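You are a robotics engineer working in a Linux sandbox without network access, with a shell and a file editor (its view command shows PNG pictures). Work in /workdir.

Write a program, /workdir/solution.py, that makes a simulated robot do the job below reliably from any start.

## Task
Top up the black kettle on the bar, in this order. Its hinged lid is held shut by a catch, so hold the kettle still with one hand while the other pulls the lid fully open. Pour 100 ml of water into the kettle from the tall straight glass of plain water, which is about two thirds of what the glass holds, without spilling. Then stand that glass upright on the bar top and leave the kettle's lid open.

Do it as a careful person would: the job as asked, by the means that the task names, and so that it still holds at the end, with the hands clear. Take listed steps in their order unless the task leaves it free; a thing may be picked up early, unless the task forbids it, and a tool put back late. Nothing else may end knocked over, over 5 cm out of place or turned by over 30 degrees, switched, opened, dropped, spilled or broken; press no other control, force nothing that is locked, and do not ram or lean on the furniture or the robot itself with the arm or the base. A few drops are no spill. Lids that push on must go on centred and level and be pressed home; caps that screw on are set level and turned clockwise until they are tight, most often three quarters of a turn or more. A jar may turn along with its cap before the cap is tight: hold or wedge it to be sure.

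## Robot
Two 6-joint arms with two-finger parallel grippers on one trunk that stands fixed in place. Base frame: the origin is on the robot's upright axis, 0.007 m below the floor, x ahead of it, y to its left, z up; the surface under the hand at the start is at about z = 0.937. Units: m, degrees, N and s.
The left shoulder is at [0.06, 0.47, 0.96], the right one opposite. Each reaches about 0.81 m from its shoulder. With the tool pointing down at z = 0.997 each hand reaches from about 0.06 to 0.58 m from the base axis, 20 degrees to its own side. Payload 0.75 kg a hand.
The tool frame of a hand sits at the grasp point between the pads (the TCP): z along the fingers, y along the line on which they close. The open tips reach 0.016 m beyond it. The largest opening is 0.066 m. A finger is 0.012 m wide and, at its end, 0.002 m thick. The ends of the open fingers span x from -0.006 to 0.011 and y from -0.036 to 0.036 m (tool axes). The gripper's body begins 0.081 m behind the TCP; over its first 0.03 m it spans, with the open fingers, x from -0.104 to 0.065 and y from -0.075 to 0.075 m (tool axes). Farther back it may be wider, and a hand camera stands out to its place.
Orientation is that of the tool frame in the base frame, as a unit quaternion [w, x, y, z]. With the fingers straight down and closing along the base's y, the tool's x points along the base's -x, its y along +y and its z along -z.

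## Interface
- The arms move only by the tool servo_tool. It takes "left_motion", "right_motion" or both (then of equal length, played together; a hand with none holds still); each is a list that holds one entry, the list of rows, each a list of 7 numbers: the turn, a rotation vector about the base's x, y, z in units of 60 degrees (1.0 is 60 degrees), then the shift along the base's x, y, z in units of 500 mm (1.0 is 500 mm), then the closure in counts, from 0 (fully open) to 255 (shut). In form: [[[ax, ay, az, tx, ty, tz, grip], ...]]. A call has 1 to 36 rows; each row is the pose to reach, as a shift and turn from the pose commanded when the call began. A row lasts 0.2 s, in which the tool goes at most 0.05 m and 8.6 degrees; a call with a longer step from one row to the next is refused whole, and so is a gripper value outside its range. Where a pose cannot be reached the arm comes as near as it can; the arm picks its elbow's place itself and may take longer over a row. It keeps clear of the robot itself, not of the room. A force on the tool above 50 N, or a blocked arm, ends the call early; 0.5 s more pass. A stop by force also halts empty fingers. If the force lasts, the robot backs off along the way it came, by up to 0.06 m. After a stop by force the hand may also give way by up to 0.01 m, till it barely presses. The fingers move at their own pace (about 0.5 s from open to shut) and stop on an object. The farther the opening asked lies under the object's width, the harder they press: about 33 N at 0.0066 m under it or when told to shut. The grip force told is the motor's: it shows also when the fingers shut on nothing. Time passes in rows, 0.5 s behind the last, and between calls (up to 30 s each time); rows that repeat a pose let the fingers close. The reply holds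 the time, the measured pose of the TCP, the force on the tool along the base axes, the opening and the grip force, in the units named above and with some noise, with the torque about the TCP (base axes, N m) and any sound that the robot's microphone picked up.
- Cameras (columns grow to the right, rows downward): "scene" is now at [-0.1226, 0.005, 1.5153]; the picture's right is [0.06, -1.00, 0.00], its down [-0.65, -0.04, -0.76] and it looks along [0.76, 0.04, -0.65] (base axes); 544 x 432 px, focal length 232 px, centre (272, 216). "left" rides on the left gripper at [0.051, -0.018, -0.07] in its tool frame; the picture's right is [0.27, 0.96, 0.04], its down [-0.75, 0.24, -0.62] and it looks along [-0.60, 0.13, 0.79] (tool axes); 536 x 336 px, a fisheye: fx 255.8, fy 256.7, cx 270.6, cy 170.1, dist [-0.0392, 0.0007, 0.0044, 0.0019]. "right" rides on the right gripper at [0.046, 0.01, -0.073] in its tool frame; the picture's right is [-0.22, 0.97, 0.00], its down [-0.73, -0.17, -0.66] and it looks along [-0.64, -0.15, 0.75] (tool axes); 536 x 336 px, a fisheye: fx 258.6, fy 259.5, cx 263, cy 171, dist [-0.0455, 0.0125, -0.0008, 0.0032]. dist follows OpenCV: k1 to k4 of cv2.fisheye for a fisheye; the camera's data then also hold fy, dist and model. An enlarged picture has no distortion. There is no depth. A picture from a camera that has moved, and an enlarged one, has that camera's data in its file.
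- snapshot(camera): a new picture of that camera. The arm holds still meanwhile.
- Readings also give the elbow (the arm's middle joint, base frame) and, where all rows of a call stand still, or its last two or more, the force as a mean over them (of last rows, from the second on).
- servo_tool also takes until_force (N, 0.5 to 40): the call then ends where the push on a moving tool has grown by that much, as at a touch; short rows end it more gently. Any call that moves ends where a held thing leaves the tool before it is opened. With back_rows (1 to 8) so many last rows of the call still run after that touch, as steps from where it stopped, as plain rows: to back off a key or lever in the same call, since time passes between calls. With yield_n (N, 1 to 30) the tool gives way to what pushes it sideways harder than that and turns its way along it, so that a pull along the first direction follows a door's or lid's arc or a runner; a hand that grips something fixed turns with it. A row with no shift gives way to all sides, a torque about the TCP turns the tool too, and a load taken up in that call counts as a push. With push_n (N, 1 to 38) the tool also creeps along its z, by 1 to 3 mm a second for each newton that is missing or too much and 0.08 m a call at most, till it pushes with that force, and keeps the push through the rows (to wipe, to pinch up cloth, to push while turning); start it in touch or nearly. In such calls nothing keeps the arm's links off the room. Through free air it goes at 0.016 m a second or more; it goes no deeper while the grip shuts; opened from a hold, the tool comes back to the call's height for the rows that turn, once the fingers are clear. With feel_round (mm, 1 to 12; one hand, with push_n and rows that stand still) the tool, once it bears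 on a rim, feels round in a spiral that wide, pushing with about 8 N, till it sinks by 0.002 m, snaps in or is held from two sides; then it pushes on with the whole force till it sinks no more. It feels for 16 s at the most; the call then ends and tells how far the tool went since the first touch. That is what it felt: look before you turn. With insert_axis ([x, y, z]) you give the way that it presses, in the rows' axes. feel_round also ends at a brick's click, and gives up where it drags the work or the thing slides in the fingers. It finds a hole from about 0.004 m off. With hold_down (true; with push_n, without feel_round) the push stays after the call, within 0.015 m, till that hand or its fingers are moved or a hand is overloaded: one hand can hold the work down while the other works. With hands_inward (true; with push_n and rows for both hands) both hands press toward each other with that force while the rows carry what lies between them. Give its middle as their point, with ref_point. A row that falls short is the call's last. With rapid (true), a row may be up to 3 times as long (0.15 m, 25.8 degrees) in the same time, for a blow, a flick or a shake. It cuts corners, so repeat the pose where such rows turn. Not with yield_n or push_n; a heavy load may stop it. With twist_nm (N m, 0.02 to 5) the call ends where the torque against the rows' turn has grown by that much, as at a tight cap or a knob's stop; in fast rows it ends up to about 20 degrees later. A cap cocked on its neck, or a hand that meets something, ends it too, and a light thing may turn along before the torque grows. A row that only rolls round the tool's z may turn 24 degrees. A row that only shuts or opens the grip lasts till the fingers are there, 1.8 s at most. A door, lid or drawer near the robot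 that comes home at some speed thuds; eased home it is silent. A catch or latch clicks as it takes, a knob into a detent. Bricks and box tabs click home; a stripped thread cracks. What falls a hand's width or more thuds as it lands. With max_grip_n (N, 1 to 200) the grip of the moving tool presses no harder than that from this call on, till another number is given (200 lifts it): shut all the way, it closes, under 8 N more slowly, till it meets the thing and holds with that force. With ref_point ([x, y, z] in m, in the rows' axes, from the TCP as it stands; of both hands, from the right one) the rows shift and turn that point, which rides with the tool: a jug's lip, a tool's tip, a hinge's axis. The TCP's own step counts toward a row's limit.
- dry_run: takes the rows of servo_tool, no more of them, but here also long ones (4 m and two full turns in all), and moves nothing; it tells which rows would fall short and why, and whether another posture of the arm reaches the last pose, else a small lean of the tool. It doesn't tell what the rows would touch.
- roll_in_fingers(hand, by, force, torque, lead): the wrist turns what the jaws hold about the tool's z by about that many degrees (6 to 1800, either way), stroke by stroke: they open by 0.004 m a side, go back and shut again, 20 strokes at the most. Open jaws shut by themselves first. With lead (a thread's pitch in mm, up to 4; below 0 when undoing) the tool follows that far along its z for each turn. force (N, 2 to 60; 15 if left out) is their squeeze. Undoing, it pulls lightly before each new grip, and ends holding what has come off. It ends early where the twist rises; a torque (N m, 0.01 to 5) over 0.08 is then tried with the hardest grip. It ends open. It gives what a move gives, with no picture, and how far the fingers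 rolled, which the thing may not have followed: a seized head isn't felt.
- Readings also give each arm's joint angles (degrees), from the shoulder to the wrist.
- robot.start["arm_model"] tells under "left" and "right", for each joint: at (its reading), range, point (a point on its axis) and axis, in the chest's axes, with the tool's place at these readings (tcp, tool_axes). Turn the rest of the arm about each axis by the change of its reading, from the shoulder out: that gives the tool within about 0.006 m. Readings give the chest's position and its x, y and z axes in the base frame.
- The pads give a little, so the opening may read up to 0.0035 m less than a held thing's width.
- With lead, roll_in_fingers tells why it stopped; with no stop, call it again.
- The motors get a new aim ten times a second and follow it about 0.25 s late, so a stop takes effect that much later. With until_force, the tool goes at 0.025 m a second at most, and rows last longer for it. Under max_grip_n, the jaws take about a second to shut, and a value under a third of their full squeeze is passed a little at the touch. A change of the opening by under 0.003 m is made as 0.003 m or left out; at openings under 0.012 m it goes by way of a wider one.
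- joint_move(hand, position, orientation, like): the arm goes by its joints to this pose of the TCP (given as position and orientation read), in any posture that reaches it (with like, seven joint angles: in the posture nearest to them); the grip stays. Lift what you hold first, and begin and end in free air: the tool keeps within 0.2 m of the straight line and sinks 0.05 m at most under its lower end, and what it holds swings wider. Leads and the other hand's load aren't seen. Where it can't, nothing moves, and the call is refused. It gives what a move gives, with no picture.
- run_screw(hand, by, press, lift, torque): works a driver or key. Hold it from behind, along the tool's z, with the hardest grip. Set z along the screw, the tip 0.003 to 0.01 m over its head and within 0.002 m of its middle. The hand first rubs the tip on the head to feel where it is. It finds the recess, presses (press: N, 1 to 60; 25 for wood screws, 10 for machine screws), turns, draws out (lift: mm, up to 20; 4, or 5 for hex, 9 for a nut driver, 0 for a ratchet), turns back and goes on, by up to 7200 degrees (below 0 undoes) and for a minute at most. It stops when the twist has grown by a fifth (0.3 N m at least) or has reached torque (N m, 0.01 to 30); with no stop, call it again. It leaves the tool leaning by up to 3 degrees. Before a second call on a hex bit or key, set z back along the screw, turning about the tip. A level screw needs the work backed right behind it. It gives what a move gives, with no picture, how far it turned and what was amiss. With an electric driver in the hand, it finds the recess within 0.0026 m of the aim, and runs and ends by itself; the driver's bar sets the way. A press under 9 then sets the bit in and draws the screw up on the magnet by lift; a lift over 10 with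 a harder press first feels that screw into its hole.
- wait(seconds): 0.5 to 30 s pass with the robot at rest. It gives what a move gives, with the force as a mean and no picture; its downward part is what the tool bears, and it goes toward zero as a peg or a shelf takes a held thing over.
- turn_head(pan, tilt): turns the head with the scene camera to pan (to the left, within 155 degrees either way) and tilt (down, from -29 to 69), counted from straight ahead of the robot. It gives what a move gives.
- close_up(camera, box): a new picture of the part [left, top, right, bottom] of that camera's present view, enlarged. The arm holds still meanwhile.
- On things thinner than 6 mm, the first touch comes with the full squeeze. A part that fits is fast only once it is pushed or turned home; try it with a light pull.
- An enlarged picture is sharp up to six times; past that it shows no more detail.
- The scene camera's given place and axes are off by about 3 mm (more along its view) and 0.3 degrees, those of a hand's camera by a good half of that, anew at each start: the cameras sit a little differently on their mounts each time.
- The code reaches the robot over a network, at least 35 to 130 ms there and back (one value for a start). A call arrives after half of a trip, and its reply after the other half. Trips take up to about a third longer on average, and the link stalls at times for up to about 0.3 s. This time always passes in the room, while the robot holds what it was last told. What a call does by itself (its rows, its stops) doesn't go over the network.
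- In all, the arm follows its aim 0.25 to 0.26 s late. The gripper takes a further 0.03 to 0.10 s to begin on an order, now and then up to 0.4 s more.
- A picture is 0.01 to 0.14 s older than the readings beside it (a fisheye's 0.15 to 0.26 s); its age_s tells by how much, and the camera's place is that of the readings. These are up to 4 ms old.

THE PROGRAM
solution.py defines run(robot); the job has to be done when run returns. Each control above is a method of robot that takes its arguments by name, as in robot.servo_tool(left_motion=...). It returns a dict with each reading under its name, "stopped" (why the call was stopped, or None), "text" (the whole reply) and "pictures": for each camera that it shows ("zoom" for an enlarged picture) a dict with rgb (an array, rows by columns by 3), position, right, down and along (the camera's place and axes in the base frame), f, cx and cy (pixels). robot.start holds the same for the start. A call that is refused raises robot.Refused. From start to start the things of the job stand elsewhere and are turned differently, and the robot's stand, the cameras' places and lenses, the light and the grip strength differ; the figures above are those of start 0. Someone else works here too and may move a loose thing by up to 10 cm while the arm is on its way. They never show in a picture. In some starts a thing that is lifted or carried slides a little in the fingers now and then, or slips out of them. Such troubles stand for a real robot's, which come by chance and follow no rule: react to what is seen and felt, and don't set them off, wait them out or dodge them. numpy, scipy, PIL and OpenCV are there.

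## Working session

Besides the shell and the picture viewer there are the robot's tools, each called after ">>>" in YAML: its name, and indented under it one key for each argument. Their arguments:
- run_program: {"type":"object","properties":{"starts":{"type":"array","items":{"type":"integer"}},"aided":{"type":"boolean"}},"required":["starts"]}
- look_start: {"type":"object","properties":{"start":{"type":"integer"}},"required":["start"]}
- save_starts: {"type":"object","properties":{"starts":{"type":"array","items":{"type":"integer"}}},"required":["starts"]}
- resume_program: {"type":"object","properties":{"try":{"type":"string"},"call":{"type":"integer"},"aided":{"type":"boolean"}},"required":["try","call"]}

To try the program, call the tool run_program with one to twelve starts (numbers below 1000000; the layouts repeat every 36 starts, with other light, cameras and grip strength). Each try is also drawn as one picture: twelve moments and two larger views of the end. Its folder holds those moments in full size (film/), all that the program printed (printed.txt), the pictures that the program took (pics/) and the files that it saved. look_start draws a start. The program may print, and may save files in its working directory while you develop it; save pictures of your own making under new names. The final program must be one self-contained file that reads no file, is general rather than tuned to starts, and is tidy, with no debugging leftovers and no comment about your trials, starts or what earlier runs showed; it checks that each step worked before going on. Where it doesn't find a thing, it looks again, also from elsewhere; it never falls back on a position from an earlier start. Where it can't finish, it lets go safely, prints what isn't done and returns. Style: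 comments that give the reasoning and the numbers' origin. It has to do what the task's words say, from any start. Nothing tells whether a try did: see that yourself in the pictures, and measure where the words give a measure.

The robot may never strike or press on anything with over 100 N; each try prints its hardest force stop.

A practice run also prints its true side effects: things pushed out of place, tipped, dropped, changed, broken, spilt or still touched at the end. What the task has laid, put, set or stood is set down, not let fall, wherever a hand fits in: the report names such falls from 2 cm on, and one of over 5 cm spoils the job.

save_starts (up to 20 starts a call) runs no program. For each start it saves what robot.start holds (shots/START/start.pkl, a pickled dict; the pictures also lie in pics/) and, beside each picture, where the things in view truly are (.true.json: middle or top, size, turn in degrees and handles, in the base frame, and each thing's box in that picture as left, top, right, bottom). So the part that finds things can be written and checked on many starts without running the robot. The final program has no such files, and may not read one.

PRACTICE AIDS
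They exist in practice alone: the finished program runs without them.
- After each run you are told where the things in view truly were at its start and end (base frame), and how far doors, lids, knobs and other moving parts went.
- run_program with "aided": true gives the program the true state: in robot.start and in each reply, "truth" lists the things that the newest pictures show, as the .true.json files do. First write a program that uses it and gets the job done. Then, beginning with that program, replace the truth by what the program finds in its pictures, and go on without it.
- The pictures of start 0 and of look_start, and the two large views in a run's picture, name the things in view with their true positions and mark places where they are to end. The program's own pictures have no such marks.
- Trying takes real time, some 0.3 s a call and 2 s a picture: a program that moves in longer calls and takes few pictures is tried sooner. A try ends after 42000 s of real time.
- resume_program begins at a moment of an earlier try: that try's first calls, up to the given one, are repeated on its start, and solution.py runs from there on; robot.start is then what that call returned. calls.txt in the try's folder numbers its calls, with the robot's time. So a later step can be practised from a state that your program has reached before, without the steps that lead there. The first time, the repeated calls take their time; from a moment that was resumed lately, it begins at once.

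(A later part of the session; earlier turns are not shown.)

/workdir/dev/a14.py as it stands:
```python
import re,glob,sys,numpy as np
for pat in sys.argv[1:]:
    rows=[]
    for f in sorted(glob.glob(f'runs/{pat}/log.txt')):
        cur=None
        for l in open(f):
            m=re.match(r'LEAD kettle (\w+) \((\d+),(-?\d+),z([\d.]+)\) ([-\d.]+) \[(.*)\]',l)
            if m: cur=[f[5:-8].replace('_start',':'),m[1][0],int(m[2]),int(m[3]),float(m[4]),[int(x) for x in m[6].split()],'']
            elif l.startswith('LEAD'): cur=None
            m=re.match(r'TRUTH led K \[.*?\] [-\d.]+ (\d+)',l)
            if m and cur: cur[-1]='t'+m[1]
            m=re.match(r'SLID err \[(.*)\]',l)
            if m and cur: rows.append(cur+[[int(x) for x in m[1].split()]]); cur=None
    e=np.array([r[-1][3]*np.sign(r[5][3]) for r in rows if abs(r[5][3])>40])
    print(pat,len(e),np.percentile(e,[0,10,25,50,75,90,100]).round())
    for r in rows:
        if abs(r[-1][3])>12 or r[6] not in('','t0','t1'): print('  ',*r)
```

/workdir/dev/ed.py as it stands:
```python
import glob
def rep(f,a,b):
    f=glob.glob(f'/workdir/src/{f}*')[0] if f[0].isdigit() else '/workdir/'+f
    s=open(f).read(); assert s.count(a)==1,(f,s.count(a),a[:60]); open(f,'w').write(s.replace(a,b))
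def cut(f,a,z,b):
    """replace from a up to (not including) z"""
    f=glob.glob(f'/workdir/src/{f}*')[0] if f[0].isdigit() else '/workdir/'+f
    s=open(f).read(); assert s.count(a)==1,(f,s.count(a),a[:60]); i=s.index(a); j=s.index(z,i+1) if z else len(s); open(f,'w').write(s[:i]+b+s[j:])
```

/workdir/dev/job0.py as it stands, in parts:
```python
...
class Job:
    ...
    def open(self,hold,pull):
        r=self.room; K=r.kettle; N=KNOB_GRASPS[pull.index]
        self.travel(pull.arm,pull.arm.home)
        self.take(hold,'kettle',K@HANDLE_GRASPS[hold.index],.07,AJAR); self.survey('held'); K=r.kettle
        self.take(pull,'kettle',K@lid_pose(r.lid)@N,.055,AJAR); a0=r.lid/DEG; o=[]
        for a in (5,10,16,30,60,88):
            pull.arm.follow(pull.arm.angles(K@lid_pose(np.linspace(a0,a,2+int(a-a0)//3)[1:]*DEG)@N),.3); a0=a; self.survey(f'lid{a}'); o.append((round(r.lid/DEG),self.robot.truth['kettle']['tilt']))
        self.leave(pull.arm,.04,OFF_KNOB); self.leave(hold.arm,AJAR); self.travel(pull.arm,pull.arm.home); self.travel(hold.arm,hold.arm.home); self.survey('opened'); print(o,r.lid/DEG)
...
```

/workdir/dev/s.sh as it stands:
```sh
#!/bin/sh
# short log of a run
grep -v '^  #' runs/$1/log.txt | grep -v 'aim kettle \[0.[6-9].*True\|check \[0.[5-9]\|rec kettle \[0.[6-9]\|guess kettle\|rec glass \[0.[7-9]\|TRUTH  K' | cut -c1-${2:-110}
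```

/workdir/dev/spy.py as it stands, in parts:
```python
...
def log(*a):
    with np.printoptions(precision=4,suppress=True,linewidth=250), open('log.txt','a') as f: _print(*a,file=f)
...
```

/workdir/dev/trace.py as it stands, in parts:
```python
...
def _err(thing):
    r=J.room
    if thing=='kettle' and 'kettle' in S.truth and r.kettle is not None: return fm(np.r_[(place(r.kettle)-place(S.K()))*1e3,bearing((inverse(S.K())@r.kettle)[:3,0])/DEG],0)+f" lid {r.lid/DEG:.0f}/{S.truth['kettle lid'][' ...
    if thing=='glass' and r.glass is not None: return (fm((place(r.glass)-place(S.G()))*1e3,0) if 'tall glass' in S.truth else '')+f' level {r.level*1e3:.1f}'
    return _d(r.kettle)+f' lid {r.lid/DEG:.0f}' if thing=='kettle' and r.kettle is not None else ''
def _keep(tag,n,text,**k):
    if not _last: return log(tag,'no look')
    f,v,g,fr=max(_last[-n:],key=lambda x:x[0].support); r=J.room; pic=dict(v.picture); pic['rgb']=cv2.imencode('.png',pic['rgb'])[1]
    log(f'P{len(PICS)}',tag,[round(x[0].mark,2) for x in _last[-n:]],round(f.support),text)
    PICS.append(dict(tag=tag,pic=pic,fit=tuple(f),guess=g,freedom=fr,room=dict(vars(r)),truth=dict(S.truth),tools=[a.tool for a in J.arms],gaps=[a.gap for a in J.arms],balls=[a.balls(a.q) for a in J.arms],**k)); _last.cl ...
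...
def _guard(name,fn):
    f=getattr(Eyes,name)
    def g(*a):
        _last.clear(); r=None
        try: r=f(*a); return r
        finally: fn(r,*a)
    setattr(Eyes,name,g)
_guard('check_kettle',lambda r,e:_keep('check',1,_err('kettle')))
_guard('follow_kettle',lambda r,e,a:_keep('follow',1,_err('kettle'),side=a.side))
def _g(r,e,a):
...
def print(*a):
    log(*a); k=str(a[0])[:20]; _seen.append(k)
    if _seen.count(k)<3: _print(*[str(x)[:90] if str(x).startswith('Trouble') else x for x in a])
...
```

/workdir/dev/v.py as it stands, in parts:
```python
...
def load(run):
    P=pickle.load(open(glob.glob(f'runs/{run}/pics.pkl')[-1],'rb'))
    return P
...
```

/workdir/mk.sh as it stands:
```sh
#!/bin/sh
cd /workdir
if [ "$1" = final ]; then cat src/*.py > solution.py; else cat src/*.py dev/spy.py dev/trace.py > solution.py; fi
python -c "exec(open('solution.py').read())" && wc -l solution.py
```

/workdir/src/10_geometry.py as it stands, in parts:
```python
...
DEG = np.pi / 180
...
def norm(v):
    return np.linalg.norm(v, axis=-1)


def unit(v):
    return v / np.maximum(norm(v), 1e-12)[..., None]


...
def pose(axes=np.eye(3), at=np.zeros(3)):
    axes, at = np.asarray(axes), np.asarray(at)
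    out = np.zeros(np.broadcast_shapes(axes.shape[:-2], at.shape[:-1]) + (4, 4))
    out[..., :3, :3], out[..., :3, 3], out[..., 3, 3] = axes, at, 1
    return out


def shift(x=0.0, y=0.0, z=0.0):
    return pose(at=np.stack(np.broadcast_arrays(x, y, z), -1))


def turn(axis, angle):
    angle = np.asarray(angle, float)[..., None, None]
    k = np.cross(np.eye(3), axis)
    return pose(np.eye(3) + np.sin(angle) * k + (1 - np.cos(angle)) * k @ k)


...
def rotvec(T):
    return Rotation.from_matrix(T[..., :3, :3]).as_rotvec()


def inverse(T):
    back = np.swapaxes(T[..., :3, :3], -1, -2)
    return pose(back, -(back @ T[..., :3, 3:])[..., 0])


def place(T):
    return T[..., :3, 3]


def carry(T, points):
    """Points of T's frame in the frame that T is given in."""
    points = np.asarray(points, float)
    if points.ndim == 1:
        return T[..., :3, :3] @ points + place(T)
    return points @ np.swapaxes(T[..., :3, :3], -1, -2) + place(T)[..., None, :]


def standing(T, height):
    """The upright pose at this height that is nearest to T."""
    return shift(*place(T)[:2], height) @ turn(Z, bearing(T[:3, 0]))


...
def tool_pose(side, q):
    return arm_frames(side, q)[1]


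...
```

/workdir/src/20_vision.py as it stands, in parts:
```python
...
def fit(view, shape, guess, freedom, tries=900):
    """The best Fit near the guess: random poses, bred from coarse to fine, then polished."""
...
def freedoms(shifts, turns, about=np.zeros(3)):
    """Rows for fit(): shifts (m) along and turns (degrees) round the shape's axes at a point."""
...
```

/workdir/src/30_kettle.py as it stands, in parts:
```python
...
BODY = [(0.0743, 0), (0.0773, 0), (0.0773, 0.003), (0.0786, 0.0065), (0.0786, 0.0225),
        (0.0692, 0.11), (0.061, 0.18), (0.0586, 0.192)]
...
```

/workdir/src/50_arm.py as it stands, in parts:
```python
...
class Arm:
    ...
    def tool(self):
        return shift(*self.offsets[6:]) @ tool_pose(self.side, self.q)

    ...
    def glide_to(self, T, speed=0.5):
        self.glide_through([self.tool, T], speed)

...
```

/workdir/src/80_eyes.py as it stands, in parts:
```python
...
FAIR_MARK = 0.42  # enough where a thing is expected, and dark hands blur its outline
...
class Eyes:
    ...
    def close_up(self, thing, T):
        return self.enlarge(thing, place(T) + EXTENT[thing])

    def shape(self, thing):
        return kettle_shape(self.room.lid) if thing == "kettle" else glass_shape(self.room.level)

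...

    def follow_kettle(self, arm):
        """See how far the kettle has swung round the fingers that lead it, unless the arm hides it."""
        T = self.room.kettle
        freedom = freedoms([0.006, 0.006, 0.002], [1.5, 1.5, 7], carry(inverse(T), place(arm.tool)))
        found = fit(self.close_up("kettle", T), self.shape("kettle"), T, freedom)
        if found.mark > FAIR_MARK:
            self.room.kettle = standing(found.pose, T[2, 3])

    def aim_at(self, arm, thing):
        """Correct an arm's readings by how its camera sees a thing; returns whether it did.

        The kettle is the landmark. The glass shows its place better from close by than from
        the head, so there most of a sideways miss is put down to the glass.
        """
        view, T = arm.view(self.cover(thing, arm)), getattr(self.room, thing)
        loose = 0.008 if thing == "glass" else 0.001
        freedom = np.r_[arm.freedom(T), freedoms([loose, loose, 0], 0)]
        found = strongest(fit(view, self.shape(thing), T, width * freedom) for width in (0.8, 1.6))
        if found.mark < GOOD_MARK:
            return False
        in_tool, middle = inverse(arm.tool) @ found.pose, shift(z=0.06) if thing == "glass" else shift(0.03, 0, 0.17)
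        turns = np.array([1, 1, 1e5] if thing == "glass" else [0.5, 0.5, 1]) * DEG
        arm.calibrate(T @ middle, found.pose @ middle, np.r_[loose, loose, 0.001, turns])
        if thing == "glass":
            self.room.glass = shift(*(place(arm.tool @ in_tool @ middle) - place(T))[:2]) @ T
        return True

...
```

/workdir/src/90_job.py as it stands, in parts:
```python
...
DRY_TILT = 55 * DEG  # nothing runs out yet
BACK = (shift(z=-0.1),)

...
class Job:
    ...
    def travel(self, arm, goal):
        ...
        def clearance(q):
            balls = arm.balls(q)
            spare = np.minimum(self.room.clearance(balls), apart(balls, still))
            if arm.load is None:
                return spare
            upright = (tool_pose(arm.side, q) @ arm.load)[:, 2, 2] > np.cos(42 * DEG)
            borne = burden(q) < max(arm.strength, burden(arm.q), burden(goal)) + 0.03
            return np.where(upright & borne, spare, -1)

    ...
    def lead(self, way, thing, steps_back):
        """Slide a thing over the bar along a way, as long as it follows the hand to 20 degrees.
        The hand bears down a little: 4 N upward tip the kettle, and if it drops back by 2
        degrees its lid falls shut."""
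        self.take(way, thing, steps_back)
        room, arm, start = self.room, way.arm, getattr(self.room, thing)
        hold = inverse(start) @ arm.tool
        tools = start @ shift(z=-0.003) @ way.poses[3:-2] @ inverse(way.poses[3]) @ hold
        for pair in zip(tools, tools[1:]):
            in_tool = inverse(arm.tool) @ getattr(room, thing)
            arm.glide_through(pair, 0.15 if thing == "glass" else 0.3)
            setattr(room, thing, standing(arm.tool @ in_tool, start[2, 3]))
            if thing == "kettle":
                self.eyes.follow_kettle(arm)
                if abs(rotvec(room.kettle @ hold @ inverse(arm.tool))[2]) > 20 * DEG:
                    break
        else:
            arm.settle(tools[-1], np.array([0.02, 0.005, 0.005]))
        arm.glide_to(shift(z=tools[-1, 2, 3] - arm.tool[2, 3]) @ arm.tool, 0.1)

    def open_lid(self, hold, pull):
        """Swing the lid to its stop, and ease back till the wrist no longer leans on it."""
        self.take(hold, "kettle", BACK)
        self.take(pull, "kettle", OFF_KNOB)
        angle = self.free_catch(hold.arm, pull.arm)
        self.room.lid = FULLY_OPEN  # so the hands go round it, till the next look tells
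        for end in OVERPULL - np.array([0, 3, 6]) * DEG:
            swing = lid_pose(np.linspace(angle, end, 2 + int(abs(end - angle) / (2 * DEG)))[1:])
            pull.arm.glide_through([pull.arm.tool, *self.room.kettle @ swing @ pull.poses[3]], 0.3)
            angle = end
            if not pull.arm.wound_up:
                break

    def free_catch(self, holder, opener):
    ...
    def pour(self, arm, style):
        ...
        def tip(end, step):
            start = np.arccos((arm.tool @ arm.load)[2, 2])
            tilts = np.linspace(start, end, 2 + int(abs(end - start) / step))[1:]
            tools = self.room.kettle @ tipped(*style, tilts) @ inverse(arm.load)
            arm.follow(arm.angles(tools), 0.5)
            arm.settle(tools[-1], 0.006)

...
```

```bash
cd /workdir && dev/s.sh 041_start140 130 | sed -n '/LEVEL 3/,/OPEN/p' | head -50; python dev/a14.py '04*'
```

```text
LEVEL 33.8 expected 34.0
P47 gauge [0.72, 0.74, 0.76, 0.56, 0.57, 0.54, 0.54] 1 slip [-0.1 0.0 -0.0] [0.1 0.4 -0.0] tilt 0.6/1 [5 -3 5] burden 0.84
LEAD kettle right (110,-0,z0.10) 0.72 [64 77 1 68]
P53 follow [0.62] 203 [2 1 4 -0] lid 82/81.8 tilt 1
P54 follow [0.69] 240 [2 1 5 0] lid 82/81.8 tilt 1
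P55 follow [0.68] 228 [1 1 5 0] lid 82/81.8 tilt 1
P56 follow [0.72] 222 [2 -2 5 -1] lid 82/81.9 tilt 2
TRUTH led K [0.493, -0.076, 1.022] -30.0 1 lid 81.9 G [0.533, 0.276, 0.998] 0
SLID err [3 -28 -1 9]
LEAD kettle right (110,12,z0.08) 0.86 [-26 26 1 6]
P62 follow [0.69] 217 [5 0 3 -0] lid 82/81.9 tilt 0
P63 follow [0.7] 210 [5 -1 3 -0] lid 82/81.9 tilt 0
TRUTH led K [0.475, -0.04, 1.021] -18.0 0 lid 81.9 G [0.533, 0.276, 0.998] 0
SLID err [-8 -12 -1 1]
LEAD kettle right (90,-0,z0.10) 0.2 [36 27 1 14]
P69 follow [0.73] 205 [0 -5 7 1] lid 82/81.9 tilt 3
P70 follow [0.77] 240 [-3 -5 10 0] lid 82/82.0 tilt 4
TRUTH led K [0.518, -0.039, 1.024] 0.0 4 lid 81.9 G [0.533, 0.276, 0.998] 0
SLID err [-1 -21 -1 10]
LEAD kettle right (80,-0,z0.13) -0.18 [-35 -33 1 -100]
P76 follow [0.68] 182 [2 0 3 -1] lid 0/2.9 tilt 0
P77 follow [0.65] 185 [2 0 3 -0] lid 0/2.9 tilt 0
P78 follow [0.67] 205 [3 1 3 0] lid 0/2.9 tilt 0
P79 follow [0.63] 191 [4 1 3 -0] lid 0/2.9 tilt 0
P80 follow [0.69] 221 [5 1 4 0] lid 0/2.9 tilt 1
P81 follow [0.69] 211 [4 2 4 -0] lid 0/2.9 tilt 0
P82 follow [0.58] 154 [3 2 4 -0] lid 0/2.9 tilt 1
TRUTH led K [0.443, -0.109, 1.022] -103.0 1 lid 2.9 G [0.533, 0.276, 0.998] 0
P83 rec kettle [0.53] 162 True [7 0 4 1] lid 0/2.9 tilt 0
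SLID err [-1 6 0 -1]
LEAD kettle right (190,12,z0.08) 1.04 [-32 -21 -0 -29]
P88 follow [0.6] 195 [3 1 4 2] lid 0/2.9 tilt 0
P89 follow [0.6] 191 [3 0 4 -0] lid 0/2.9 tilt 0
TRUTH led K [0.417, -0.072, 1.021] -130.0 0 lid 2.9 G [0.533, 0.276, 0.998] 0
P90 rec kettle [0.58] 195 True [7 -0 4 -0] lid 0/2.9 tilt 0
SLID err [5 4 0 -0]
OPEN right (180,12,z0.08) 1.04 (96,16,z0.23) 0.86
04* 26 [-38. -10.  -3.   1.   3.  11.  28.]
   040:124 r 100 12 0.08 [-8, 1, 0, -105] t0 [14, 54, 0, -28]
   040:2 r 80 12 0.1 [-15, -26, 0, -120] t0 [-47, 56, 0, 38]
   040:2 r 150 0 0.1 [-43, -50, 0, -83] t1 [7, 28, 0, -13]
   040:2 r 160 12 0.08 [-32, -94, 0, 104] t0 [11, 29, 0, -15]
   041:139 r 130 0 0.1 [-3, 10, 0, 105] t0 [14, -43, -1, 19]
   041:140 r 90 0 0.1 [36, 27, 1, 14] t4 [-1, -21, -1, 10]
```

```bash
cd /workdir && cat > dev/a18.py <<'E'
exec(open('dev/v.py').read().split("if __name__")[0])
R=[]
for f in sorted(glob.glob('runs/04*/pics.pkl')):
    for i,p in enumerate(pickle.load(open(f,'rb'))):
        if p['tag']=='follow' and 'kettle' in p['truth']:
            T=p['fit'][0]; R.append((p['truth']['kettle']['tilt'],np.arccos(T[2,2])/DEG,(T[2,3]-p['room']['bar'][2,3])*1e3))
            if R[-1][0]>1: print(f[5:-9],i,np.array(R[-1]),rotvec(inverse(standing(T,0))@T)/DEG)
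R=np.array(R)
for t in np.unique(R[:,0]): print(t,(R[:,0]==t).sum(),np.percentile(R[R[:,0]==t,1],[0,50,90,100]))
E
python dev/a18.py; grep -A22 'LEAD kettle right (90,-0,z0.10)' runs/041_start140/log.txt | cut -c1-110
```

```text
040_start124 27 [3.  2.5 3.1] [-1.2  2.2  0. ]
041_start140 56 [2.  1.2 1.9] [-1.   0.5  0. ]
041_start140 69 [3.  2.9 4.4] [-2.3  1.7  0. ]
041_start140 70 [4.  3.8 7.2] [-2.3  3.   0.1]
0.0 159 [0.  0.4 1.1 2.1]
1.0 7 [0.9 1.  1.3 1.3]
2.0 1 [1.2 1.2 1.2 1.2]
3.0 2 [2.5 2.7 2.8 2.9]
4.0 1 [3.8 3.8 3.8 3.8]
LEAD kettle right (90,-0,z0.10) 0.2 [36 27 1 14]
  #271 r t594.1 [0.498 -0.198 1.036] F [4 -1 4] gap 0.0659 0.0  
  #272 r t595.2 [0.507 -0.199 1.025] F [4 -0 5] gap 0.0659 0.1  
P66 check [0.69] 208 [3 -0 3 -1] lid 82/81.8 tilt 0
P67 aim kettle [0.84, 0.84] 150 True right [-0.2 -0.1 0.3 0.1 -0.5 2.5] [3.0 0.4 3.7] 
  #276 r t599.8 [0.532 -0.144 1.028] F [-15 -7 2] gap 0.0659 0.1  
P68 aim kettle [0.88, 0.88] 152 True right [-0.2 -0.1 0.3 0.1 -0.5 2.5] [3.7 0.7 4.7] 
  #279 r t603.1 [0.532 -0.143 1.028] F [-15 -6 2] gap 0.0457 0.0  
  #280 r t604.1 [0.537 -0.133 1.025] F [-16 -8 1] gap 0.0457 0.1  
  #281 r t605.2 [0.537 -0.133 1.025] F [-13 -5 2] gap 0.0457 0.0  
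  #282 r t607.0 [0.559 -0.079 1.024] F [-17 -10 2] gap 0.0457 0.0  
  #283 r t608.3 [0.559 -0.078 1.024] F [-14 -9 2] gap 0.0205 32.8  
  #284 r t610.9 [0.590 -0.044 1.023] F [-23 -16 2] gap 0.0194 32.7  
P69 follow [0.73] 205 [0 -5 7 1] lid 82/81.9 tilt 3
  #286 r t613.3 [0.604 -0.035 1.020] F [-32 -13 1] gap 0.0194 33.1  
P70 follow [0.77] 240 [-3 -5 10 0] lid 82/82.0 tilt 4
  #288 r t614.9 [0.610 -0.035 1.020] F [-32 -16 1] gap 0.0194 32.9  
  #289 r t617.5 [0.610 -0.035 1.020] F [15 9 -9] gap 0.0194 33.1  
TRUTH led K [0.518, -0.039, 1.024] 0.0 4 lid 81.9 G [0.533, 0.276, 0.998] 0
  #291 r t618.8 [0.615 -0.041 1.025] F [16 6 -6] gap 0.0464 0.0  
  #292 r t621.7 [0.598 -0.140 1.028] F [24 7 -5] gap 0.0464 0.0  
  #293 r t622.9 [0.598 -0.140 1.027] F [25 8 -4] gap 0.0659 0.0  
  #294 r t630.7 [0.311 -0.383 1.150] F [13 1 9] gap 0.0659 0.0  
--
LEAD kettle right (90,-0,z0.10) 0.23 [-7 21 0 29]
  #451 r t979.6 [0.492 -0.215 1.039] F [4 0 6] gap 0.0659 0.1  
  #452 r t980.6 [0.499 -0.220 1.024] F [4 -1 5] gap 0.0659 0.0  
P111 check [0.68] 226 [3 -1 4 0] lid 82/81.9 tilt 0
P112 aim kettle [0.85, 0.85] 152 True right [-0.1 -0.0 0.3 0.0 -0.4 2.5] [4.6 -0.6 5.5] 
  #456 r t985.4 [0.535 -0.172 1.025] F [-14 -7 2] gap 0.0659 0.2  
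P113 aim kettle [0.89, 0.89] 155 True right [-0.1 -0.0 0.4 -0.0 -0.5 2.5] [4.2 -1.0 6.2] 
  #459 r t988.7 [0.536 -0.172 1.025] F [-12 -5 2] gap 0.0461 0.1  
  #460 r t989.7 [0.542 -0.165 1.022] F [-13 -6 1] gap 0.0461 0.1  
  #461 r t990.7 [0.541 -0.164 1.027] F [-1 -2 -9] gap 0.0461 0.1  
  #462 r t991.8 [0.542 -0.166 1.028] F [-9 -3 2] gap 0.0461 0.0  
  #463 r t993.8 [0.580 -0.117 1.024] F [-15 -8 2] gap 0.0461 0.0  
  #464 r t995.0 [0.581 -0.116 1.024] F [-17 -10 2] gap 0.0205 32.0  
  #465 r t997.7 [0.608 -0.087 1.022] F [-19 -14 4] gap 0.0194 33.5  
P114 follow [0.72] 218 [5 -1 5 -1] lid 82/81.9 tilt 0
  #467 r t1001.4 [0.622 -0.054 1.022] F [-23 -16 2] gap 0.0194 32.6  
P115 follow [0.73] 217 [4 -1 5 1] lid 82/81.9 tilt 0
  #469 r t1003.0 [0.615 -0.042 1.021] F [-20 -16 3] gap 0.0194 33.2  
  #470 r t1004.1 [0.608 -0.039 1.022] F [36 9 -6] gap 0.0194 33.1  
  #471 r t1006.5 [0.607 -0.039 1.022] F [8 -2 8] gap 0.0198 32.7  
TRUTH led K [0.516, -0.037, 1.021] -5.0 0 lid 81.8 G [0.533, 0.276, 0.998] 0
  #473 r t1007.9 [0.601 -0.031 1.017] F [8 -1 6] gap 0.0457 0.2  
  #474 r t1011.3 [0.586 -0.130 1.020] F [24 8 -6] gap 0.0457 0.1  
```

```bash
cd /workdir && python - <<'E'
exec(open('dev/ed.py').read())
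cut('80','    def follow_kettle','    def aim_at','''    def held_kettle(self, arm):
        """The kettle's pose as it has swung round and tipped in these fingers, unless it is hidden."""
        T = self.room.kettle
        freedom = freedoms([0.006, 0.006, 0.002], [1.5, 1.5, 7], carry(inverse(T), place(arm.tool)))
        found = fit(self.close_up("kettle", T), self.shape("kettle"), T, freedom)
        return found.pose if found.mark > FAIR_MARK else T

''')
rep('90','''        The hand bears down a little: 4 N upward tip the kettle, and if it drops back by 2
        degrees its lid falls shut."""''','''        The hand bears down a little, since 4 N upward tip the kettle."""''')
rep('90','''                self.eyes.follow_kettle(arm)
''','''                room.kettle = standing(self.eyes.held_kettle(arm), start[2, 3])
''')
rep('90','''arm.tool[2, 3]) @ arm.tool, 0.1)
''','''arm.tool[2, 3]) @ arm.tool, 0.1)
        if thing == "kettle":
            self.right_kettle(arm)

    def right_kettle(self, arm):
        """If the hand holds the kettle tipped, ease it back round the edge of its foot."""
        for _ in range(3):
            seen = self.eyes.held_kettle(arm)
            if tilt_of(seen) < SAFE_DROP:
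                break
            way = unit(seen[:3, 2] * [1, 1, 0])
            edge = pose(at=place(seen) + BODY[1][0] * way)
            back = edge @ turn(np.cross(way, Z), tilt_of(seen)) @ inverse(edge)
            arm.glide_to(shift(z=-0.002) @ back @ arm.tool, 0.1)
''')
rep('90','''"""Swing the lid to its stop, and ease back till the wrist no longer leans on it."""''','''"""Swing the lid to its stop, and ease back till the hand no longer tips the kettle by it."""''')
rep('90','''            if not pull.arm.wound_up:
''','''            if not pull.arm.wound_up and tilt_of(self.eyes.held_kettle(hold.arm)) < 1.3 * SAFE_DROP:
''')
rep('90','''BACK = (shift''','''SAFE_DROP = 1.5 * DEG  # if the kettle drops back onto its foot by 2 degrees, its lid falls shut
BACK = (shift''')
rep('90','start = np.arccos((arm.tool @ arm.load)[2, 2])','start = tilt_of(arm.tool @ arm.load)')
rep('90','upright = (tool_pose(arm.side, q) @ arm.load)[:, 2, 2] > np.cos(42 * DEG)','upright = tilt_of(tool_pose(arm.side, q) @ arm.load) < 42 * DEG')
rep('10','''def standing(T''','''def tilt_of(T):
    return np.arctan2(norm(T[..., :2, 2]), T[..., 2, 2])


def standing(T''')
rep('dev/trace.py',"_guard('follow_kettle',lambda r,e,a:_keep('follow',1,_err('kettle'),side=a.side))","_guard('held_kettle',lambda r,e,a:_keep('follow',1,_err('kettle')+f'/{tilt_of(r)/DEG:.1f}',side=a.side))")
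E
cat > dev/t.sh <<'E'
#!/bin/sh
# very short log
for r in "$@"; do echo "== $r"; grep 'SWING\|TRUTH led\|follow\|SLID\|Trouble\|LEVEL\|TIPPED\|CATCH' runs/$r/log.txt | grep -v 'follow.*/\(0\..\|1\.[0-4]\)$' | awk '/CATCH/{c=$0;next} {if(c)print c;c="";print}' | sed 's/TRUTH led K \[[^]]*\] [-0-9.]* \([0-9]*\) .*/t\1/; s/\(P[0-9]*\) follow .* \([0-9]*\/[0-9.]*\)$/\1:\2/; s/SLID err /s/; s/expected/e/; s/LEVEL/L/; s/TIPPED/T/; s/lip .*//' | cut -c1-70 | tr '\n' ' '; echo; done
E
./mk.sh
```

```text
1959 solution.py
```

>>> run_program:
  starts: [140,149,153,159,162,166,168]
  aided: true

```text
start 140: the program ran to its end; ended at 647 s after 299 calls; force stops 0; side effects: none; picture: runs/042_start140/film.png
truly, at the start (base frame, m): kettle middle [0.519, -0.029, 1.021], turned -10.0 degrees; kettle lid middle [0.491, -0.024, 1.121], turned to -0.0 degrees (shut 0.0, open 82.0); tall glass middle [0.532, 0.278, 0.998], turned -165.0 degrees; light switch rocker middle [0.582, -0.746, 1.286], turned to 7.0 degrees (shut -7.0, open 7.0)
truly, at the end (base frame, m): kettle middle [0.515, -0.039, 1.021], turned -3.0 degrees; kettle lid middle [0.536, -0.04, 1.179], turned to 81.9 degrees (shut 0.0, open 82.0); tall glass middle [0.532, 0.277, 0.998], turned -161.0 degrees
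truly, parts that move: kettle lid turns from 0 (shut) to 82 (open) degrees: -0 at the start, -0 to 82 on the way, 81.9 at the end; light switch rocker turns from -7 (shut) to 7 (open) degrees: 7 at the start, 7 to 7 on the way, 7 at the end; gift box lid turns from 0 (shut) to 170 (open) degrees: -0 at the start, -0 to -0 on the way, -0 at the end; kettle switch turns from 0 (shut) to 14 (open) degrees: -0 at the start, -0 to -0 on the way, 0 at the end; right bar cupboard drawer slides from 0 (shut) to 455 (open) mm: 0 at the start, 0 to 0 on the way, 0 at the end; top left bar cupboard drawer slides from 0 (shut) to 455 (open) mm: 0 at the start, 0 to 0 on the way, 0 at the end; second left bar cupboard drawer slides from 0 (shut) to 455 (open) mm: 0 at the start, 0 to 0 on the way, 0 at the end
Done: about 102 ml poured.
r-90 r-29 O r91 r14 Pl r12 [70.4 56.3 37.4 32.6] scene [72.8 34.1]

start 149: the program ran to its end; ended at 912 s after 418 calls; force stops 0; side effects: none; picture: runs/042_start149/film.png
truly, at the start (base frame, m): kettle middle [0.564, -0.18, 1.033], turned 20.0 degrees; kettle lid middle [0.538, -0.189, 1.134], turned to -0.0 degrees (shut 0.0, open 82.0); tall glass middle [0.478, 0.109, 1.01], turned -118.0 degrees; bar top top [0.702, -0.064, 0.935], turned -93.0 degrees; light switch rocker middle [0.524, -0.815, 1.298], turned to 7.0 degrees (shut -7.0, open 7.0)
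truly, at the end (base frame, m): kettle middle [0.532, -0.181, 1.033], turned 5.0 degrees; kettle lid middle [0.553, -0.178, 1.191], turned to 81.9 degrees (shut 0.0, open 82.0); tall glass middle [0.457, 0.233, 1.01], turned -117.0 degrees; bar top top [0.702, -0.064, 0.935], turned -93.0 degrees
truly, parts that move: kettle lid turns from 0 (shut) to 82 (open) degrees: -0 at the start, -0 to 82 on the way, 81.9 at the end; light switch rocker turns from -7 (shut) to 7 (open) degrees: 7 at the start, 7 to 7 on the way, 7 at the end; right bar cupboard drawer slides from 0 (shut) to 455 (open) mm: 0 at the start, 0 to 0 on the way, 0 at the end; kettle switch turns from 0 (shut) to 14 (open) degrees: -0 at the start, -0 to -0 on the way, 0 at the end; gift box lid turns from 0 (shut) to 170 (open) degrees: -0 at the start, -0 to -0 on the way, -0 at the end; top left bar cupboard drawer slides from 0 (shut) to 455 (open) mm: 0 at the start, 0 to 0 on the way, 0 at the end; second left bar cupboard drawer slides from 0 (shut) to 455 (open) mm: 0 at the start, 0 to 0 on the way, 0 at the end
Done: about 98 ml poured.
r-45 r-45 r-97 r-58 O Gl r42 r58 Pl r19 r41 r22 [72.2 53.0 35.0] scene [72.2 35.0]

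start 153: the program ran to its end; ended at 631 s after 301 calls; force stops 0; side effects: none; picture: runs/042_start153/film.png
truly, at the start (base frame, m): kettle middle [0.565, -0.237, 1.037], turned -130.0 degrees; kettle lid middle [0.583, -0.215, 1.138], turned to -0.0 degrees (shut 0.0, open 82.0); tall glass middle [0.732, 0.147, 1.014], turned -176.0 degrees; bar top top [0.722, -0.037, 0.939], turned -83.0 degrees; kettle switch middle [0.475, -0.193, 0.961], turned to -0.0 degrees (shut 0.0, open 14.0)
truly, at the end (base frame, m): kettle middle [0.564, -0.241, 1.037], turned -130.0 degrees; kettle lid middle [0.55, -0.258, 1.195], turned to 81.8 degrees (shut 0.0, open 82.0); tall glass middle [0.644, 0.237, 1.014], turned -174.0 degrees; bar top top [0.722, -0.037, 0.939], turned -83.0 degrees; kettle switch middle [0.475, -0.197, 0.961], turned to 0.0 degrees (shut 0.0, open 14.0)
truly, parts that move: kettle lid turns from 0 (shut) to 82 (open) degrees: -0 at the start, -0 to 82 on the way, 81.8 at the end; kettle switch turns from 0 (shut) to 14 (open) degrees: -0 at the start, -0 to -0 on the way, 0 at the end; right bar cupboard drawer slides from 0 (shut) to 455 (open) mm: 0 at the start, 0 to 0 on the way, 0 at the end; top left bar cupboard drawer slides from 0 (shut) to 455 (open) mm: 0 at the start, 0 to 0 on the way, 0 at the end; gift box lid turns from 0 (shut) to 170 (open) degrees: -0 at the start, -0 to -0 on the way, -0 at the end; light switch rocker turns from -7 (shut) to 7 (open) degrees: 7 at the start, 7 to 7 on the way, 7 at the end; second left bar cupboard drawer slides from 0 (shut) to 455 (open) mm: 0 at the start, 0 to 0 on the way, 0 at the end; atomiser button slides from 0 (shut) to 4 (open) mm: -0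 at the start, -0 to -0 on the way, -0 at the end
Done: about 101 ml poured.
r-75 O r70 r61 Gl Pl r-70 [72.2 54.2 36.5] scene [72.5 34.4]

start 159: the program ran to its end; ended at 757 s after 343 calls; force stops 0; side effects: none; picture: runs/042_start159/film.png
truly, at the start (base frame, m): kettle middle [0.445, -0.063, 1.029], turned 136.0 degrees; kettle lid middle [0.465, -0.082, 1.13], turned to -0.0 degrees (shut 0.0, open 82.0); tall glass middle [0.722, 0.189, 1.006], turned -117.0 degrees; bar top top [0.679, 0.054, 0.931], turned -84.0 degrees; light switch rocker middle [0.625, -0.716, 1.294], turned to 7.0 degrees (shut -7.0, open 7.0)
truly, at the end (base frame, m): kettle middle [0.434, -0.07, 1.029], turned 130.0 degrees; kettle lid middle [0.42, -0.054, 1.187], turned to 81.9 degrees (shut 0.0, open 82.0); tall glass middle [0.52, 0.39, 1.006], turned -104.0 degrees; bar top top [0.679, 0.054, 0.931], turned -84.0 degrees
truly, parts that move: kettle lid turns from 0 (shut) to 82 (open) degrees: -0 at the start, -0 to 82 on the way, 81.9 at the end; light switch rocker turns from -7 (shut) to 7 (open) degrees: 7 at the start, 7 to 7 on the way, 7 at the end; kettle switch turns from 0 (shut) to 14 (open) degrees: -0 at the start, -0 to -0 on the way, 0 at the end; top left bar cupboard drawer slides from 0 (shut) to 455 (open) mm: 0 at the start, 0 to 0 on the way, 0 at the end; right bar cupboard drawer slides from 0 (shut) to 455 (open) mm: 0 at the start, 0 to 0 on the way, 0 at the end; second left bar cupboard drawer slides from 0 (shut) to 455 (open) mm: 0 at the start, 0 to 0 on the way, 0 at the end; atomiser button slides from 0 (shut) to 4 (open) mm: -0 at the start, -0 to -0 on the way, -0 at the end
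Trouble: the glass has slid by 32 mm in the fingers
Done: about 103 ml poured.
O l-90 l-25 Gl Pl Pl Gl l18 l79 l35 [73.4 57.5 35.0] scene [73.4 34.4]

start 162: the program ran to its end; ended at 1063 s after 512 calls; force stops 4, the hardest at 50 N; side effects: none; picture: runs/042_start162/film.png
truly, at the start (base frame, m): kettle middle [0.573, -0.18, 1.022], turned -77.0 degrees; kettle lid middle [0.567, -0.153, 1.123], turned to -0.0 degrees (shut 0.0, open 82.0); tall glass middle [0.693, 0.313, 0.999], turned -83.0 degrees; bar top top [0.781, 0.019, 0.924], turned -96.0 degrees; kettle switch middle [0.484, -0.225, 0.946], turned to -0.0 degrees (shut 0.0, open 14.0); light switch rocker middle [0.573, -0.724, 1.287], turned to 7.0 degrees (shut -7.0, open 7.0)
truly, at the end (base frame, m): kettle middle [0.586, -0.185, 1.022], turned -81.0 degrees; kettle lid middle [0.59, -0.206, 1.181], turned to 81.9 degrees (shut 0.0, open 82.0); tall glass middle [0.693, 0.311, 0.999], turned -84.0 degrees; bar top top [0.781, 0.019, 0.924], turned -96.0 degrees; kettle switch middle [0.494, -0.224, 0.946], turned to 0.0 degrees (shut 0.0, open 14.0)
truly, parts that move: kettle lid turns from 0 (shut) to 82 (open) degrees: -0 at the start, -0 to 82 on the way, 81.9 at the end; kettle switch turns from 0 (shut) to 14 (open) degrees: -0 at the start, -0 to -0 on the way, 0 at the end; light switch rocker turns from -7 (shut) to 7 (open) degrees: 7 at the start, 7 to 7 on the way, 7 at the end; gift box lid turns from 0 (shut) to 170 (open) degrees: -0 at the start, -0 to -0 on the way, -0 at the end; right bar cupboard drawer slides from 0 (shut) to 455 (open) mm: 0 at the start, 0 to 0 on the way, 0 at the end; top left bar cupboard drawer slides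 from 0 (shut) to 455 (open) mm: 0 at the start, 0 to 0 on the way, 0 at the end; second left bar cupboard drawer slides from 0 (shut) to 455 (open) mm: 0 at the start, 0 to 0 on the way, 0 at the end; atomiser button slides from 0 (shut) to 4 (open) mm: -0 at the start, -0 to -0 on the way, -0 at the end
Trouble: stopped in row 4 (right hand): the force on the tool passed its limit at 50 N (th
Trouble: stopped in row 4 (right hand): the force on the tool passed its limit at 50 N (th
Done: about 111 ml poured.
r-90 O O O O O O r109 Pl r-13 [71.6 57.5 32.3] scene [73.4 31.4]

start 166: the program ran to its end; ended at 552 s after 250 calls; force stops 0; side effects: none; picture: runs/042_start166/film.png
truly, at the start (base frame, m): kettle middle [0.519, -0.524, 1.026], turned 93.0 degrees; kettle lid middle [0.52, -0.552, 1.127], turned to -0.0 degrees (shut 0.0, open 82.0); tall glass middle [0.706, -0.3, 1.003], turned 133.0 degrees; bar top top [0.642, -0.464, 0.928], turned -95.0 degrees; kettle switch middle [0.614, -0.495, 0.95], turned to -0.0 degrees (shut 0.0, open 14.0)
truly, at the end (base frame, m): kettle middle [0.523, -0.517, 1.026], turned 95.0 degrees; kettle lid middle [0.521, -0.495, 1.184], turned to 81.9 degrees (shut 0.0, open 82.0); tall glass middle [0.553, -0.405, 1.003], turned 137.0 degrees; bar top top [0.642, -0.464, 0.928], turned -95.0 degrees
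truly, parts that move: kettle lid turns from 0 (shut) to 82 (open) degrees: -0 at the start, -0 to 82 on the way, 81.9 at the end; kettle switch turns from 0 (shut) to 14 (open) degrees: -0 at the start, -0 to -0 on the way, 0 at the end; top left bar cupboard drawer slides from 0 (shut) to 455 (open) mm: 0 at the start, 0 to 0 on the way, 0 at the end; second left bar cupboard drawer slides from 0 (shut) to 455 (open) mm: 0 at the start, 0 to 0 on the way, 0 at the end; right bar cupboard drawer slides from 0 (shut) to 455 (open) mm: 0 at the start, 0 to 0 on the way, 0 at the end; gift box lid turns from 0 (shut) to 170 (open) degrees: -0 at the start, -0 to -0 on the way, -0 at the end
Done: about 101 ml poured.
r30 O Gr Pr r-15 r-35 [71.3 50.0 35.0] scene [72.2 34.1]

start 168: the program ran to its end; ended at 653 s after 305 calls; force stops 0; side effects: none; picture: runs/042_start168/film.png
truly, at the start (base frame, m): kettle middle [0.436, -0.07, 1.033], turned 174.0 degrees; kettle lid middle [0.464, -0.073, 1.134], turned to -0.0 degrees (shut 0.0, open 82.0); tall glass middle [0.59, -0.056, 1.01], turned 146.0 degrees; right bar cupboard drawer middle [0.531, -0.4, 0.782], slid to 0.0 (shut 0.0, open 0.455)
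truly, at the end (base frame, m): kettle middle [0.425, -0.086, 1.033], turned 167.0 degrees; kettle lid middle [0.404, -0.081, 1.191], turned to 81.9 degrees (shut 0.0, open 82.0); tall glass middle [0.611, -0.224, 1.01], turned -157.0 degrees
truly, parts that move: kettle lid turns from 0 (shut) to 82 (open) degrees: -0 at the start, -0 to 82 on the way, 81.9 at the end; right bar cupboard drawer slides from 0 (shut) to 455 (open) mm: 0 at the start, 0 to 0 on the way, 0 at the end; kettle switch turns from 0 (shut) to 14 (open) degrees: -0 at the start, -0 to -0 on the way, 0 at the end; top left bar cupboard drawer slides from 0 (shut) to 455 (open) mm: 0 at the start, 0 to 0 on the way, 0 at the end; second left bar cupboard drawer slides from 0 (shut) to 455 (open) mm: 0 at the start, 0 to 0 on the way, 0 at the end; gift box lid turns from 0 (shut) to 170 (open) degrees: -0 at the start, -0 to -0 on the way, -0 at the end; atomiser button slides from 0 (shut) to 4 (open) mm: -0 at the start, -0 to -0 on the way, -0 at the end
Trouble: the glass has slid by 73 mm in the fingers
Done: about 106 ml poured.
O l-61 Gr Pr Pr l83 l16 [72.2 53.9 36.5 33.8] scene [72.2 32.0]
```

```bash
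cd /workdir; dev/s.sh 042_start162 200 | sed -n '/OPEN/,/LEAD/p' | grep -v 'rec glass' | head -70
```

```text
OPEN left (150,12,z0.08) 1.0 (240,22,z0.23) 0.92
P21 aim kettle [0.53, 0.53] 50 True right [-1.1 0.2 -0.1 -1.6 -0.8 0.6] [-3.1 4.3 0.6] 
CATCH 6 1 15 0 0.1
CATCH 9 1 20 0 0.1
CATCH 12 2 36 1 0.2
CATCH 15 3 48 1 0.2
Trouble: stopped in row 4 (right hand): the force on the tool passed its limit at 50 N (the readings are from after the stop); the commanded pose is now the measured one
P22 rec kettle [0.56] 180 True [5 -3 2 -0] lid 0/-0.0 tilt 0
OPEN left (150,12,z0.08) 1.0 (240,22,z0.23) 0.92
P29 aim kettle [0.52, 0.54] 55 True right [-1.0 0.1 -0.2 -1.7 -0.5 0.9] [-1.7 6.7 -2.4] 
CATCH 6 1 24 0 0.1
CATCH 9 1 22 0 0.1
CATCH 12 2 29 0 0.2
Trouble: stopped in row 4 (right hand): the force on the tool passed its limit at 50 N (the readings are from after the stop); the commanded pose is now the measured one
OPEN left (150,12,z0.08) 1.0 (240,22,z0.23) 0.92
P37 aim kettle [0.54, 0.54] 54 True right [-0.9 -0.0 -0.2 -1.8 -0.3 1.1] [-2.0 7.5 -3.4] 
CATCH 6 1 13 0 0.1
CATCH 9 0 17 0 0.1
CATCH 12 1 43 0 0.2
Trouble: stopped in row 3 (right hand): the force on the tool passed its limit at 50 N (the readings are from after the stop); the commanded pose is now the measured one
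P38 rec kettle [0.58] 185 True [5 -3 2 -1] lid 0/-0.0 tilt 0
OPEN left (150,12,z0.08) 1.0 (240,22,z0.23) 0.92
P45 aim kettle [0.52, 0.63] 65 True right [-0.8 0.1 -0.2 -2.2 0.0 1.0] [3.4 15.4 -1.1] 
CATCH 6 1 14 0 0.1
CATCH 9 1 22 0 0.1
CATCH 12 1 30 0 0.1
Trouble: stopped in row 4 (right hand): the force on the tool passed its limit at 50 N (the readings are from after the stop); the commanded pose is now the measured one
OPEN left (150,12,z0.08) 1.0 (240,22,z0.23) 0.92
CATCH 6 1 17 0 0.1
CATCH 9 1 23 0 0.1
CATCH 12 2 35 0 0.1
CATCH 15 5 29 1 0.1
CATCH 18 8 42 1 0.1
SWING [-0.6 -0.5 -0.7 0.3 0.4 -0.8] 60.0 tilt 8
P54 follow [0.45] 83 [15 2 12 1] lid 82/60.0 tilt 8/2.3
SWING [-0.6 1.6 0.8 0.3 -0.2 -1.6] 58.7 tilt 8
P55 follow [0.44] 77 [15 2 12 1] lid 82/58.7 tilt 8/1.6
P56 rec kettle [0.53] 159 True [5 -3 2 -0] lid 0/2.9 tilt 0
OPEN left (150,12,z0.08) 1.0 (240,22,z0.23) 0.92
P63 aim kettle [0.53, 0.56] 57 True right [-0.7 0.3 -0.0 -3.0 -0.1 1.6] [3.3 13.4 1.9] 
CATCH 6 6 17 0 7.5
SWING [-0.2 -0.3 -0.3 0.5 0.4 1.2] 82.0 tilt 3
P64 follow [0.57] 131 [9 -1 5 1] lid 82/82.0 tilt 3/1.7
P65 rec kettle [0.56] 191 True [6 -3 2 -0] lid 82/82.0 tilt 0
LEAD kettle right (150,12,z0.08) 0.68 [-25 -151 1 109]
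```

```bash
cd /workdir && dev/t.sh 042_start140 042_start149 042_start153 042_start159 042_start166 042_start168
```

```text
== 042_start140
t0 s[-2 4 -0 -1] P19:0/1.7 t0 s[3 6 -0 -2] CATCH 12 6 20 0 5.0 SWING [0.2 0.3 0.2 -1.2 -0.4 -1.7] 82.0 tilt 0 SWING [-0.1 2.5 0.6 0.7 -0.7 -1.5] 80.3 tilt 0 t0 s[3 -4 -0 1] P49:0/1.6 P50:0/1.6 P51:0/1.5 t0 s[-10 -2 -0 3] L 68.9 e 71.3 T 75.1  L 54.8 e 50.5 T 80.7  L 35.9 e 33.4 T 81.7  L 31.1 e 33.4 P74:4/3.3 P75:3/2.4 t0 s[-1 -14 -0 7] 
== 042_start149
t0 s[-6 3 -0 36] t0 s[-9 7 -0 31] t0 s[5 8 -1 -2] P45:0/1.7 t0 s[2 -6 -1 3] CATCH 9 15 13 0 12.3 SWING [0.5 -0.1 -0.3 0.1 0.3 0.7] 82.0 tilt 3 P55:3/1.9 s[-2 -1 0 0] t0 s[-1 -6 -2 2] t0 s[10 10 -2 -4] L 70.7 e 70.7 T 75.2  L 51.5 e 49.9 T 80.9  L 33.5 e 32.8 t0 s[9 26 -1 -11] t0 s[0 14 -1 -7] t0 s[3 -4 -1 1] 
== 042_start153
P7:0/1.6 P8:0/2.4 t0 s[2 -14 0 6] CATCH 15 15 21 0 13.0 SWING [-0.5 2.3 -0.2 -0.7 0.1 2.0] 82.0 tilt 1 SWING [0.1 0.2 0.9 0.1 0.7 -1.1] 81.6 tilt 1 t0 s[1 -4 1 -1] t0 s[-8 -26 0 10] s[-3 0 -0 -0] L 70.7 e 71.0 T 75.3  L 52.7 e 50.2 T 81.1  L 35.0 e 33.1 t0 s[4 3 0 -0] 
== 042_start159
CATCH 15 10 23 0 9.0 SWING [0.3 -0.4 -0.6 -0.2 -0.7 1.7] 82.0 tilt 0 SWING [0.3 2.0 0.7 -0.5 -0.3 0.9] 79.5 tilt 1 t0 s[9 14 0 -5] t0 s[5 5 -0 -3] s[-2 -1 1 0] Trouble: the glass has slid by 32 mm in the fingers L 71.9 e 71.9 T 75.0  L 56.0 e 51.1 T 81.5  L 33.5 e 34.0 s[-1 -1 -0 0] t0 s[5 9 -1 -4] t0 s[-0 5 -0 -5] t0 s[2 17 -0 -7] 
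== 042_start166
t0 s[9 3 0 0] CATCH 9 8 15 0 6.8 SWING [-0.4 -0.4 -0.1 0.5 -0.4 1.4] 82.0 tilt 1 s[-3 -2 0 -0] L 69.8 e 70.7 T 76.0  L 48.5 e 49.9 T 80.5  L 33.5 e 32.8 t0 s[19 -32 -1 20] t0 s[6 -6 -0 1] 
== 042_start168
CATCH 15 7 31 0 11.1 SWING [0.1 2.1 -0.1 -0.4 0.1 1.7] 82.0 tilt 2 P23:3/2.8 P26:0/1.5 t1 s[13 47 0 -23] s[-0 1 2 -0] Trouble: the glass has slid by 73 mm in the fingers L 70.7 e 70.4 T 75.3  L 52.4 e 49.9 T 81.0  L 35.0 e 32.8 T 81.5  L 32.3 e 32.8 t0 s[10 36 0 -16] t0 s[10 21 0 -8] 
```

```bash
cd /workdir && grep -B12 -A22 '^P21 ' runs/042_start162/log.txt | grep -v TRUTH | cut -c1-110; python dev/v.py 042_start162 20 21 45 54
```

```text
  #56 l t124.1 [0.421 -0.117 1.001] F [-9 26 -0] gap 0.046 0.1  
  #57 l t125.1 [0.419 -0.121 1.000] F [-8 26 1] gap 0.046 0.0  
  #58 l t126.2 [0.418 -0.120 0.997] F [8 -20 -6] gap 0.046 0.1  
  #59 l t127.2 [0.420 -0.118 1.003] F [-0 3 -8] gap 0.046 0.1  
  #60 l t128.2 [0.420 -0.119 1.006] F [-8 26 0] gap 0.046 0.0  
  #61 l t129.4 [0.420 -0.120 1.005] F [-8 26 2] gap 0.0154 23.0  
  #62 r t135.1 [0.550 -0.443 1.300] F [-13 -3 -4] gap 0.066 0.0  
  #63 r t136.3 [0.539 -0.366 1.327] F [-10 -1 -3] gap 0.066 0.0  
  #64 r t139.8 [0.483 -0.220 1.169] F [-14 -4 -7] gap 0.066 0.1  
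P19 check [0.6] 144 [5 -2 2 1] lid 0/-0.0 tilt 0
P20 aim kettle [0.68, 0.74] 105 True right [-1.2 0.3 -0.1 -1.7 -0.9 0.5] [-0.5 5.2 -0.5] 
  #68 r t144.7 [0.507 -0.141 1.180] F [-15 -7 -6] gap 0.066 0.1  
P21 aim kettle [0.53, 0.53] 50 True right [-1.1 0.2 -0.1 -1.6 -0.8 0.6] [-3.1 4.3 0.6] 
  #71 r t147.9 [0.507 -0.141 1.181] F [-12 -5 -3] gap 0.046 0.0  
  #72 r t148.9 [0.513 -0.132 1.176] F [-15 -8 -6] gap 0.046 0.2  
  #73 r t149.9 [0.515 -0.133 1.170] F [0 2 5] gap 0.046 0.1  
  #74 r t150.9 [0.516 -0.131 1.175] F [-16 -7 -7] gap 0.046 0.1  
  #75 r t152.5 [0.528 -0.094 1.156] F [-16 -10 -6] gap 0.046 0.0  
  #76 r t154.3 [0.529 -0.094 1.156] F [-18 -9 -1] gap 0.0184 23.3  
  #77 l t155.7 [0.420 -0.120 1.006] F [6 -3 8] gap 0.0153 22.6  
  #78 r t157.1 [0.529 -0.094 1.157] F [-9 -1 -12] gap 0.0184 23.0  
CATCH 6 1 15 0 0.1
  #79 l t158.5 [0.420 -0.120 1.006] F [13 -17 11] gap 0.0153 22.9  
  #80 r t159.9 [0.529 -0.094 1.157] F [-10 -3 -17] gap 0.0183 22.9  
CATCH 9 1 20 0 0.1
  #82 l t161.4 [0.420 -0.120 1.006] F [13 -11 11] gap 0.0153 22.8  
  #83 r t162.8 [0.529 -0.095 1.158] F [-23 -9 -26] gap 0.0183 23.1  
CATCH 12 2 36 1 0.2
  #85 l t164.4 [0.422 -0.119 1.005] F [16 -13 12] gap 0.0153 23.1  
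  #86 r t165.8 [0.529 -0.094 1.159] F [-32 -12 -33] gap 0.0183 22.9  
CATCH 15 3 48 1 0.2
  #88 l t167.2 [0.422 -0.118 1.005] F [-2 8 -1] gap 0.0153 22.4 stopped in row 4 (right hand): the force on th
```

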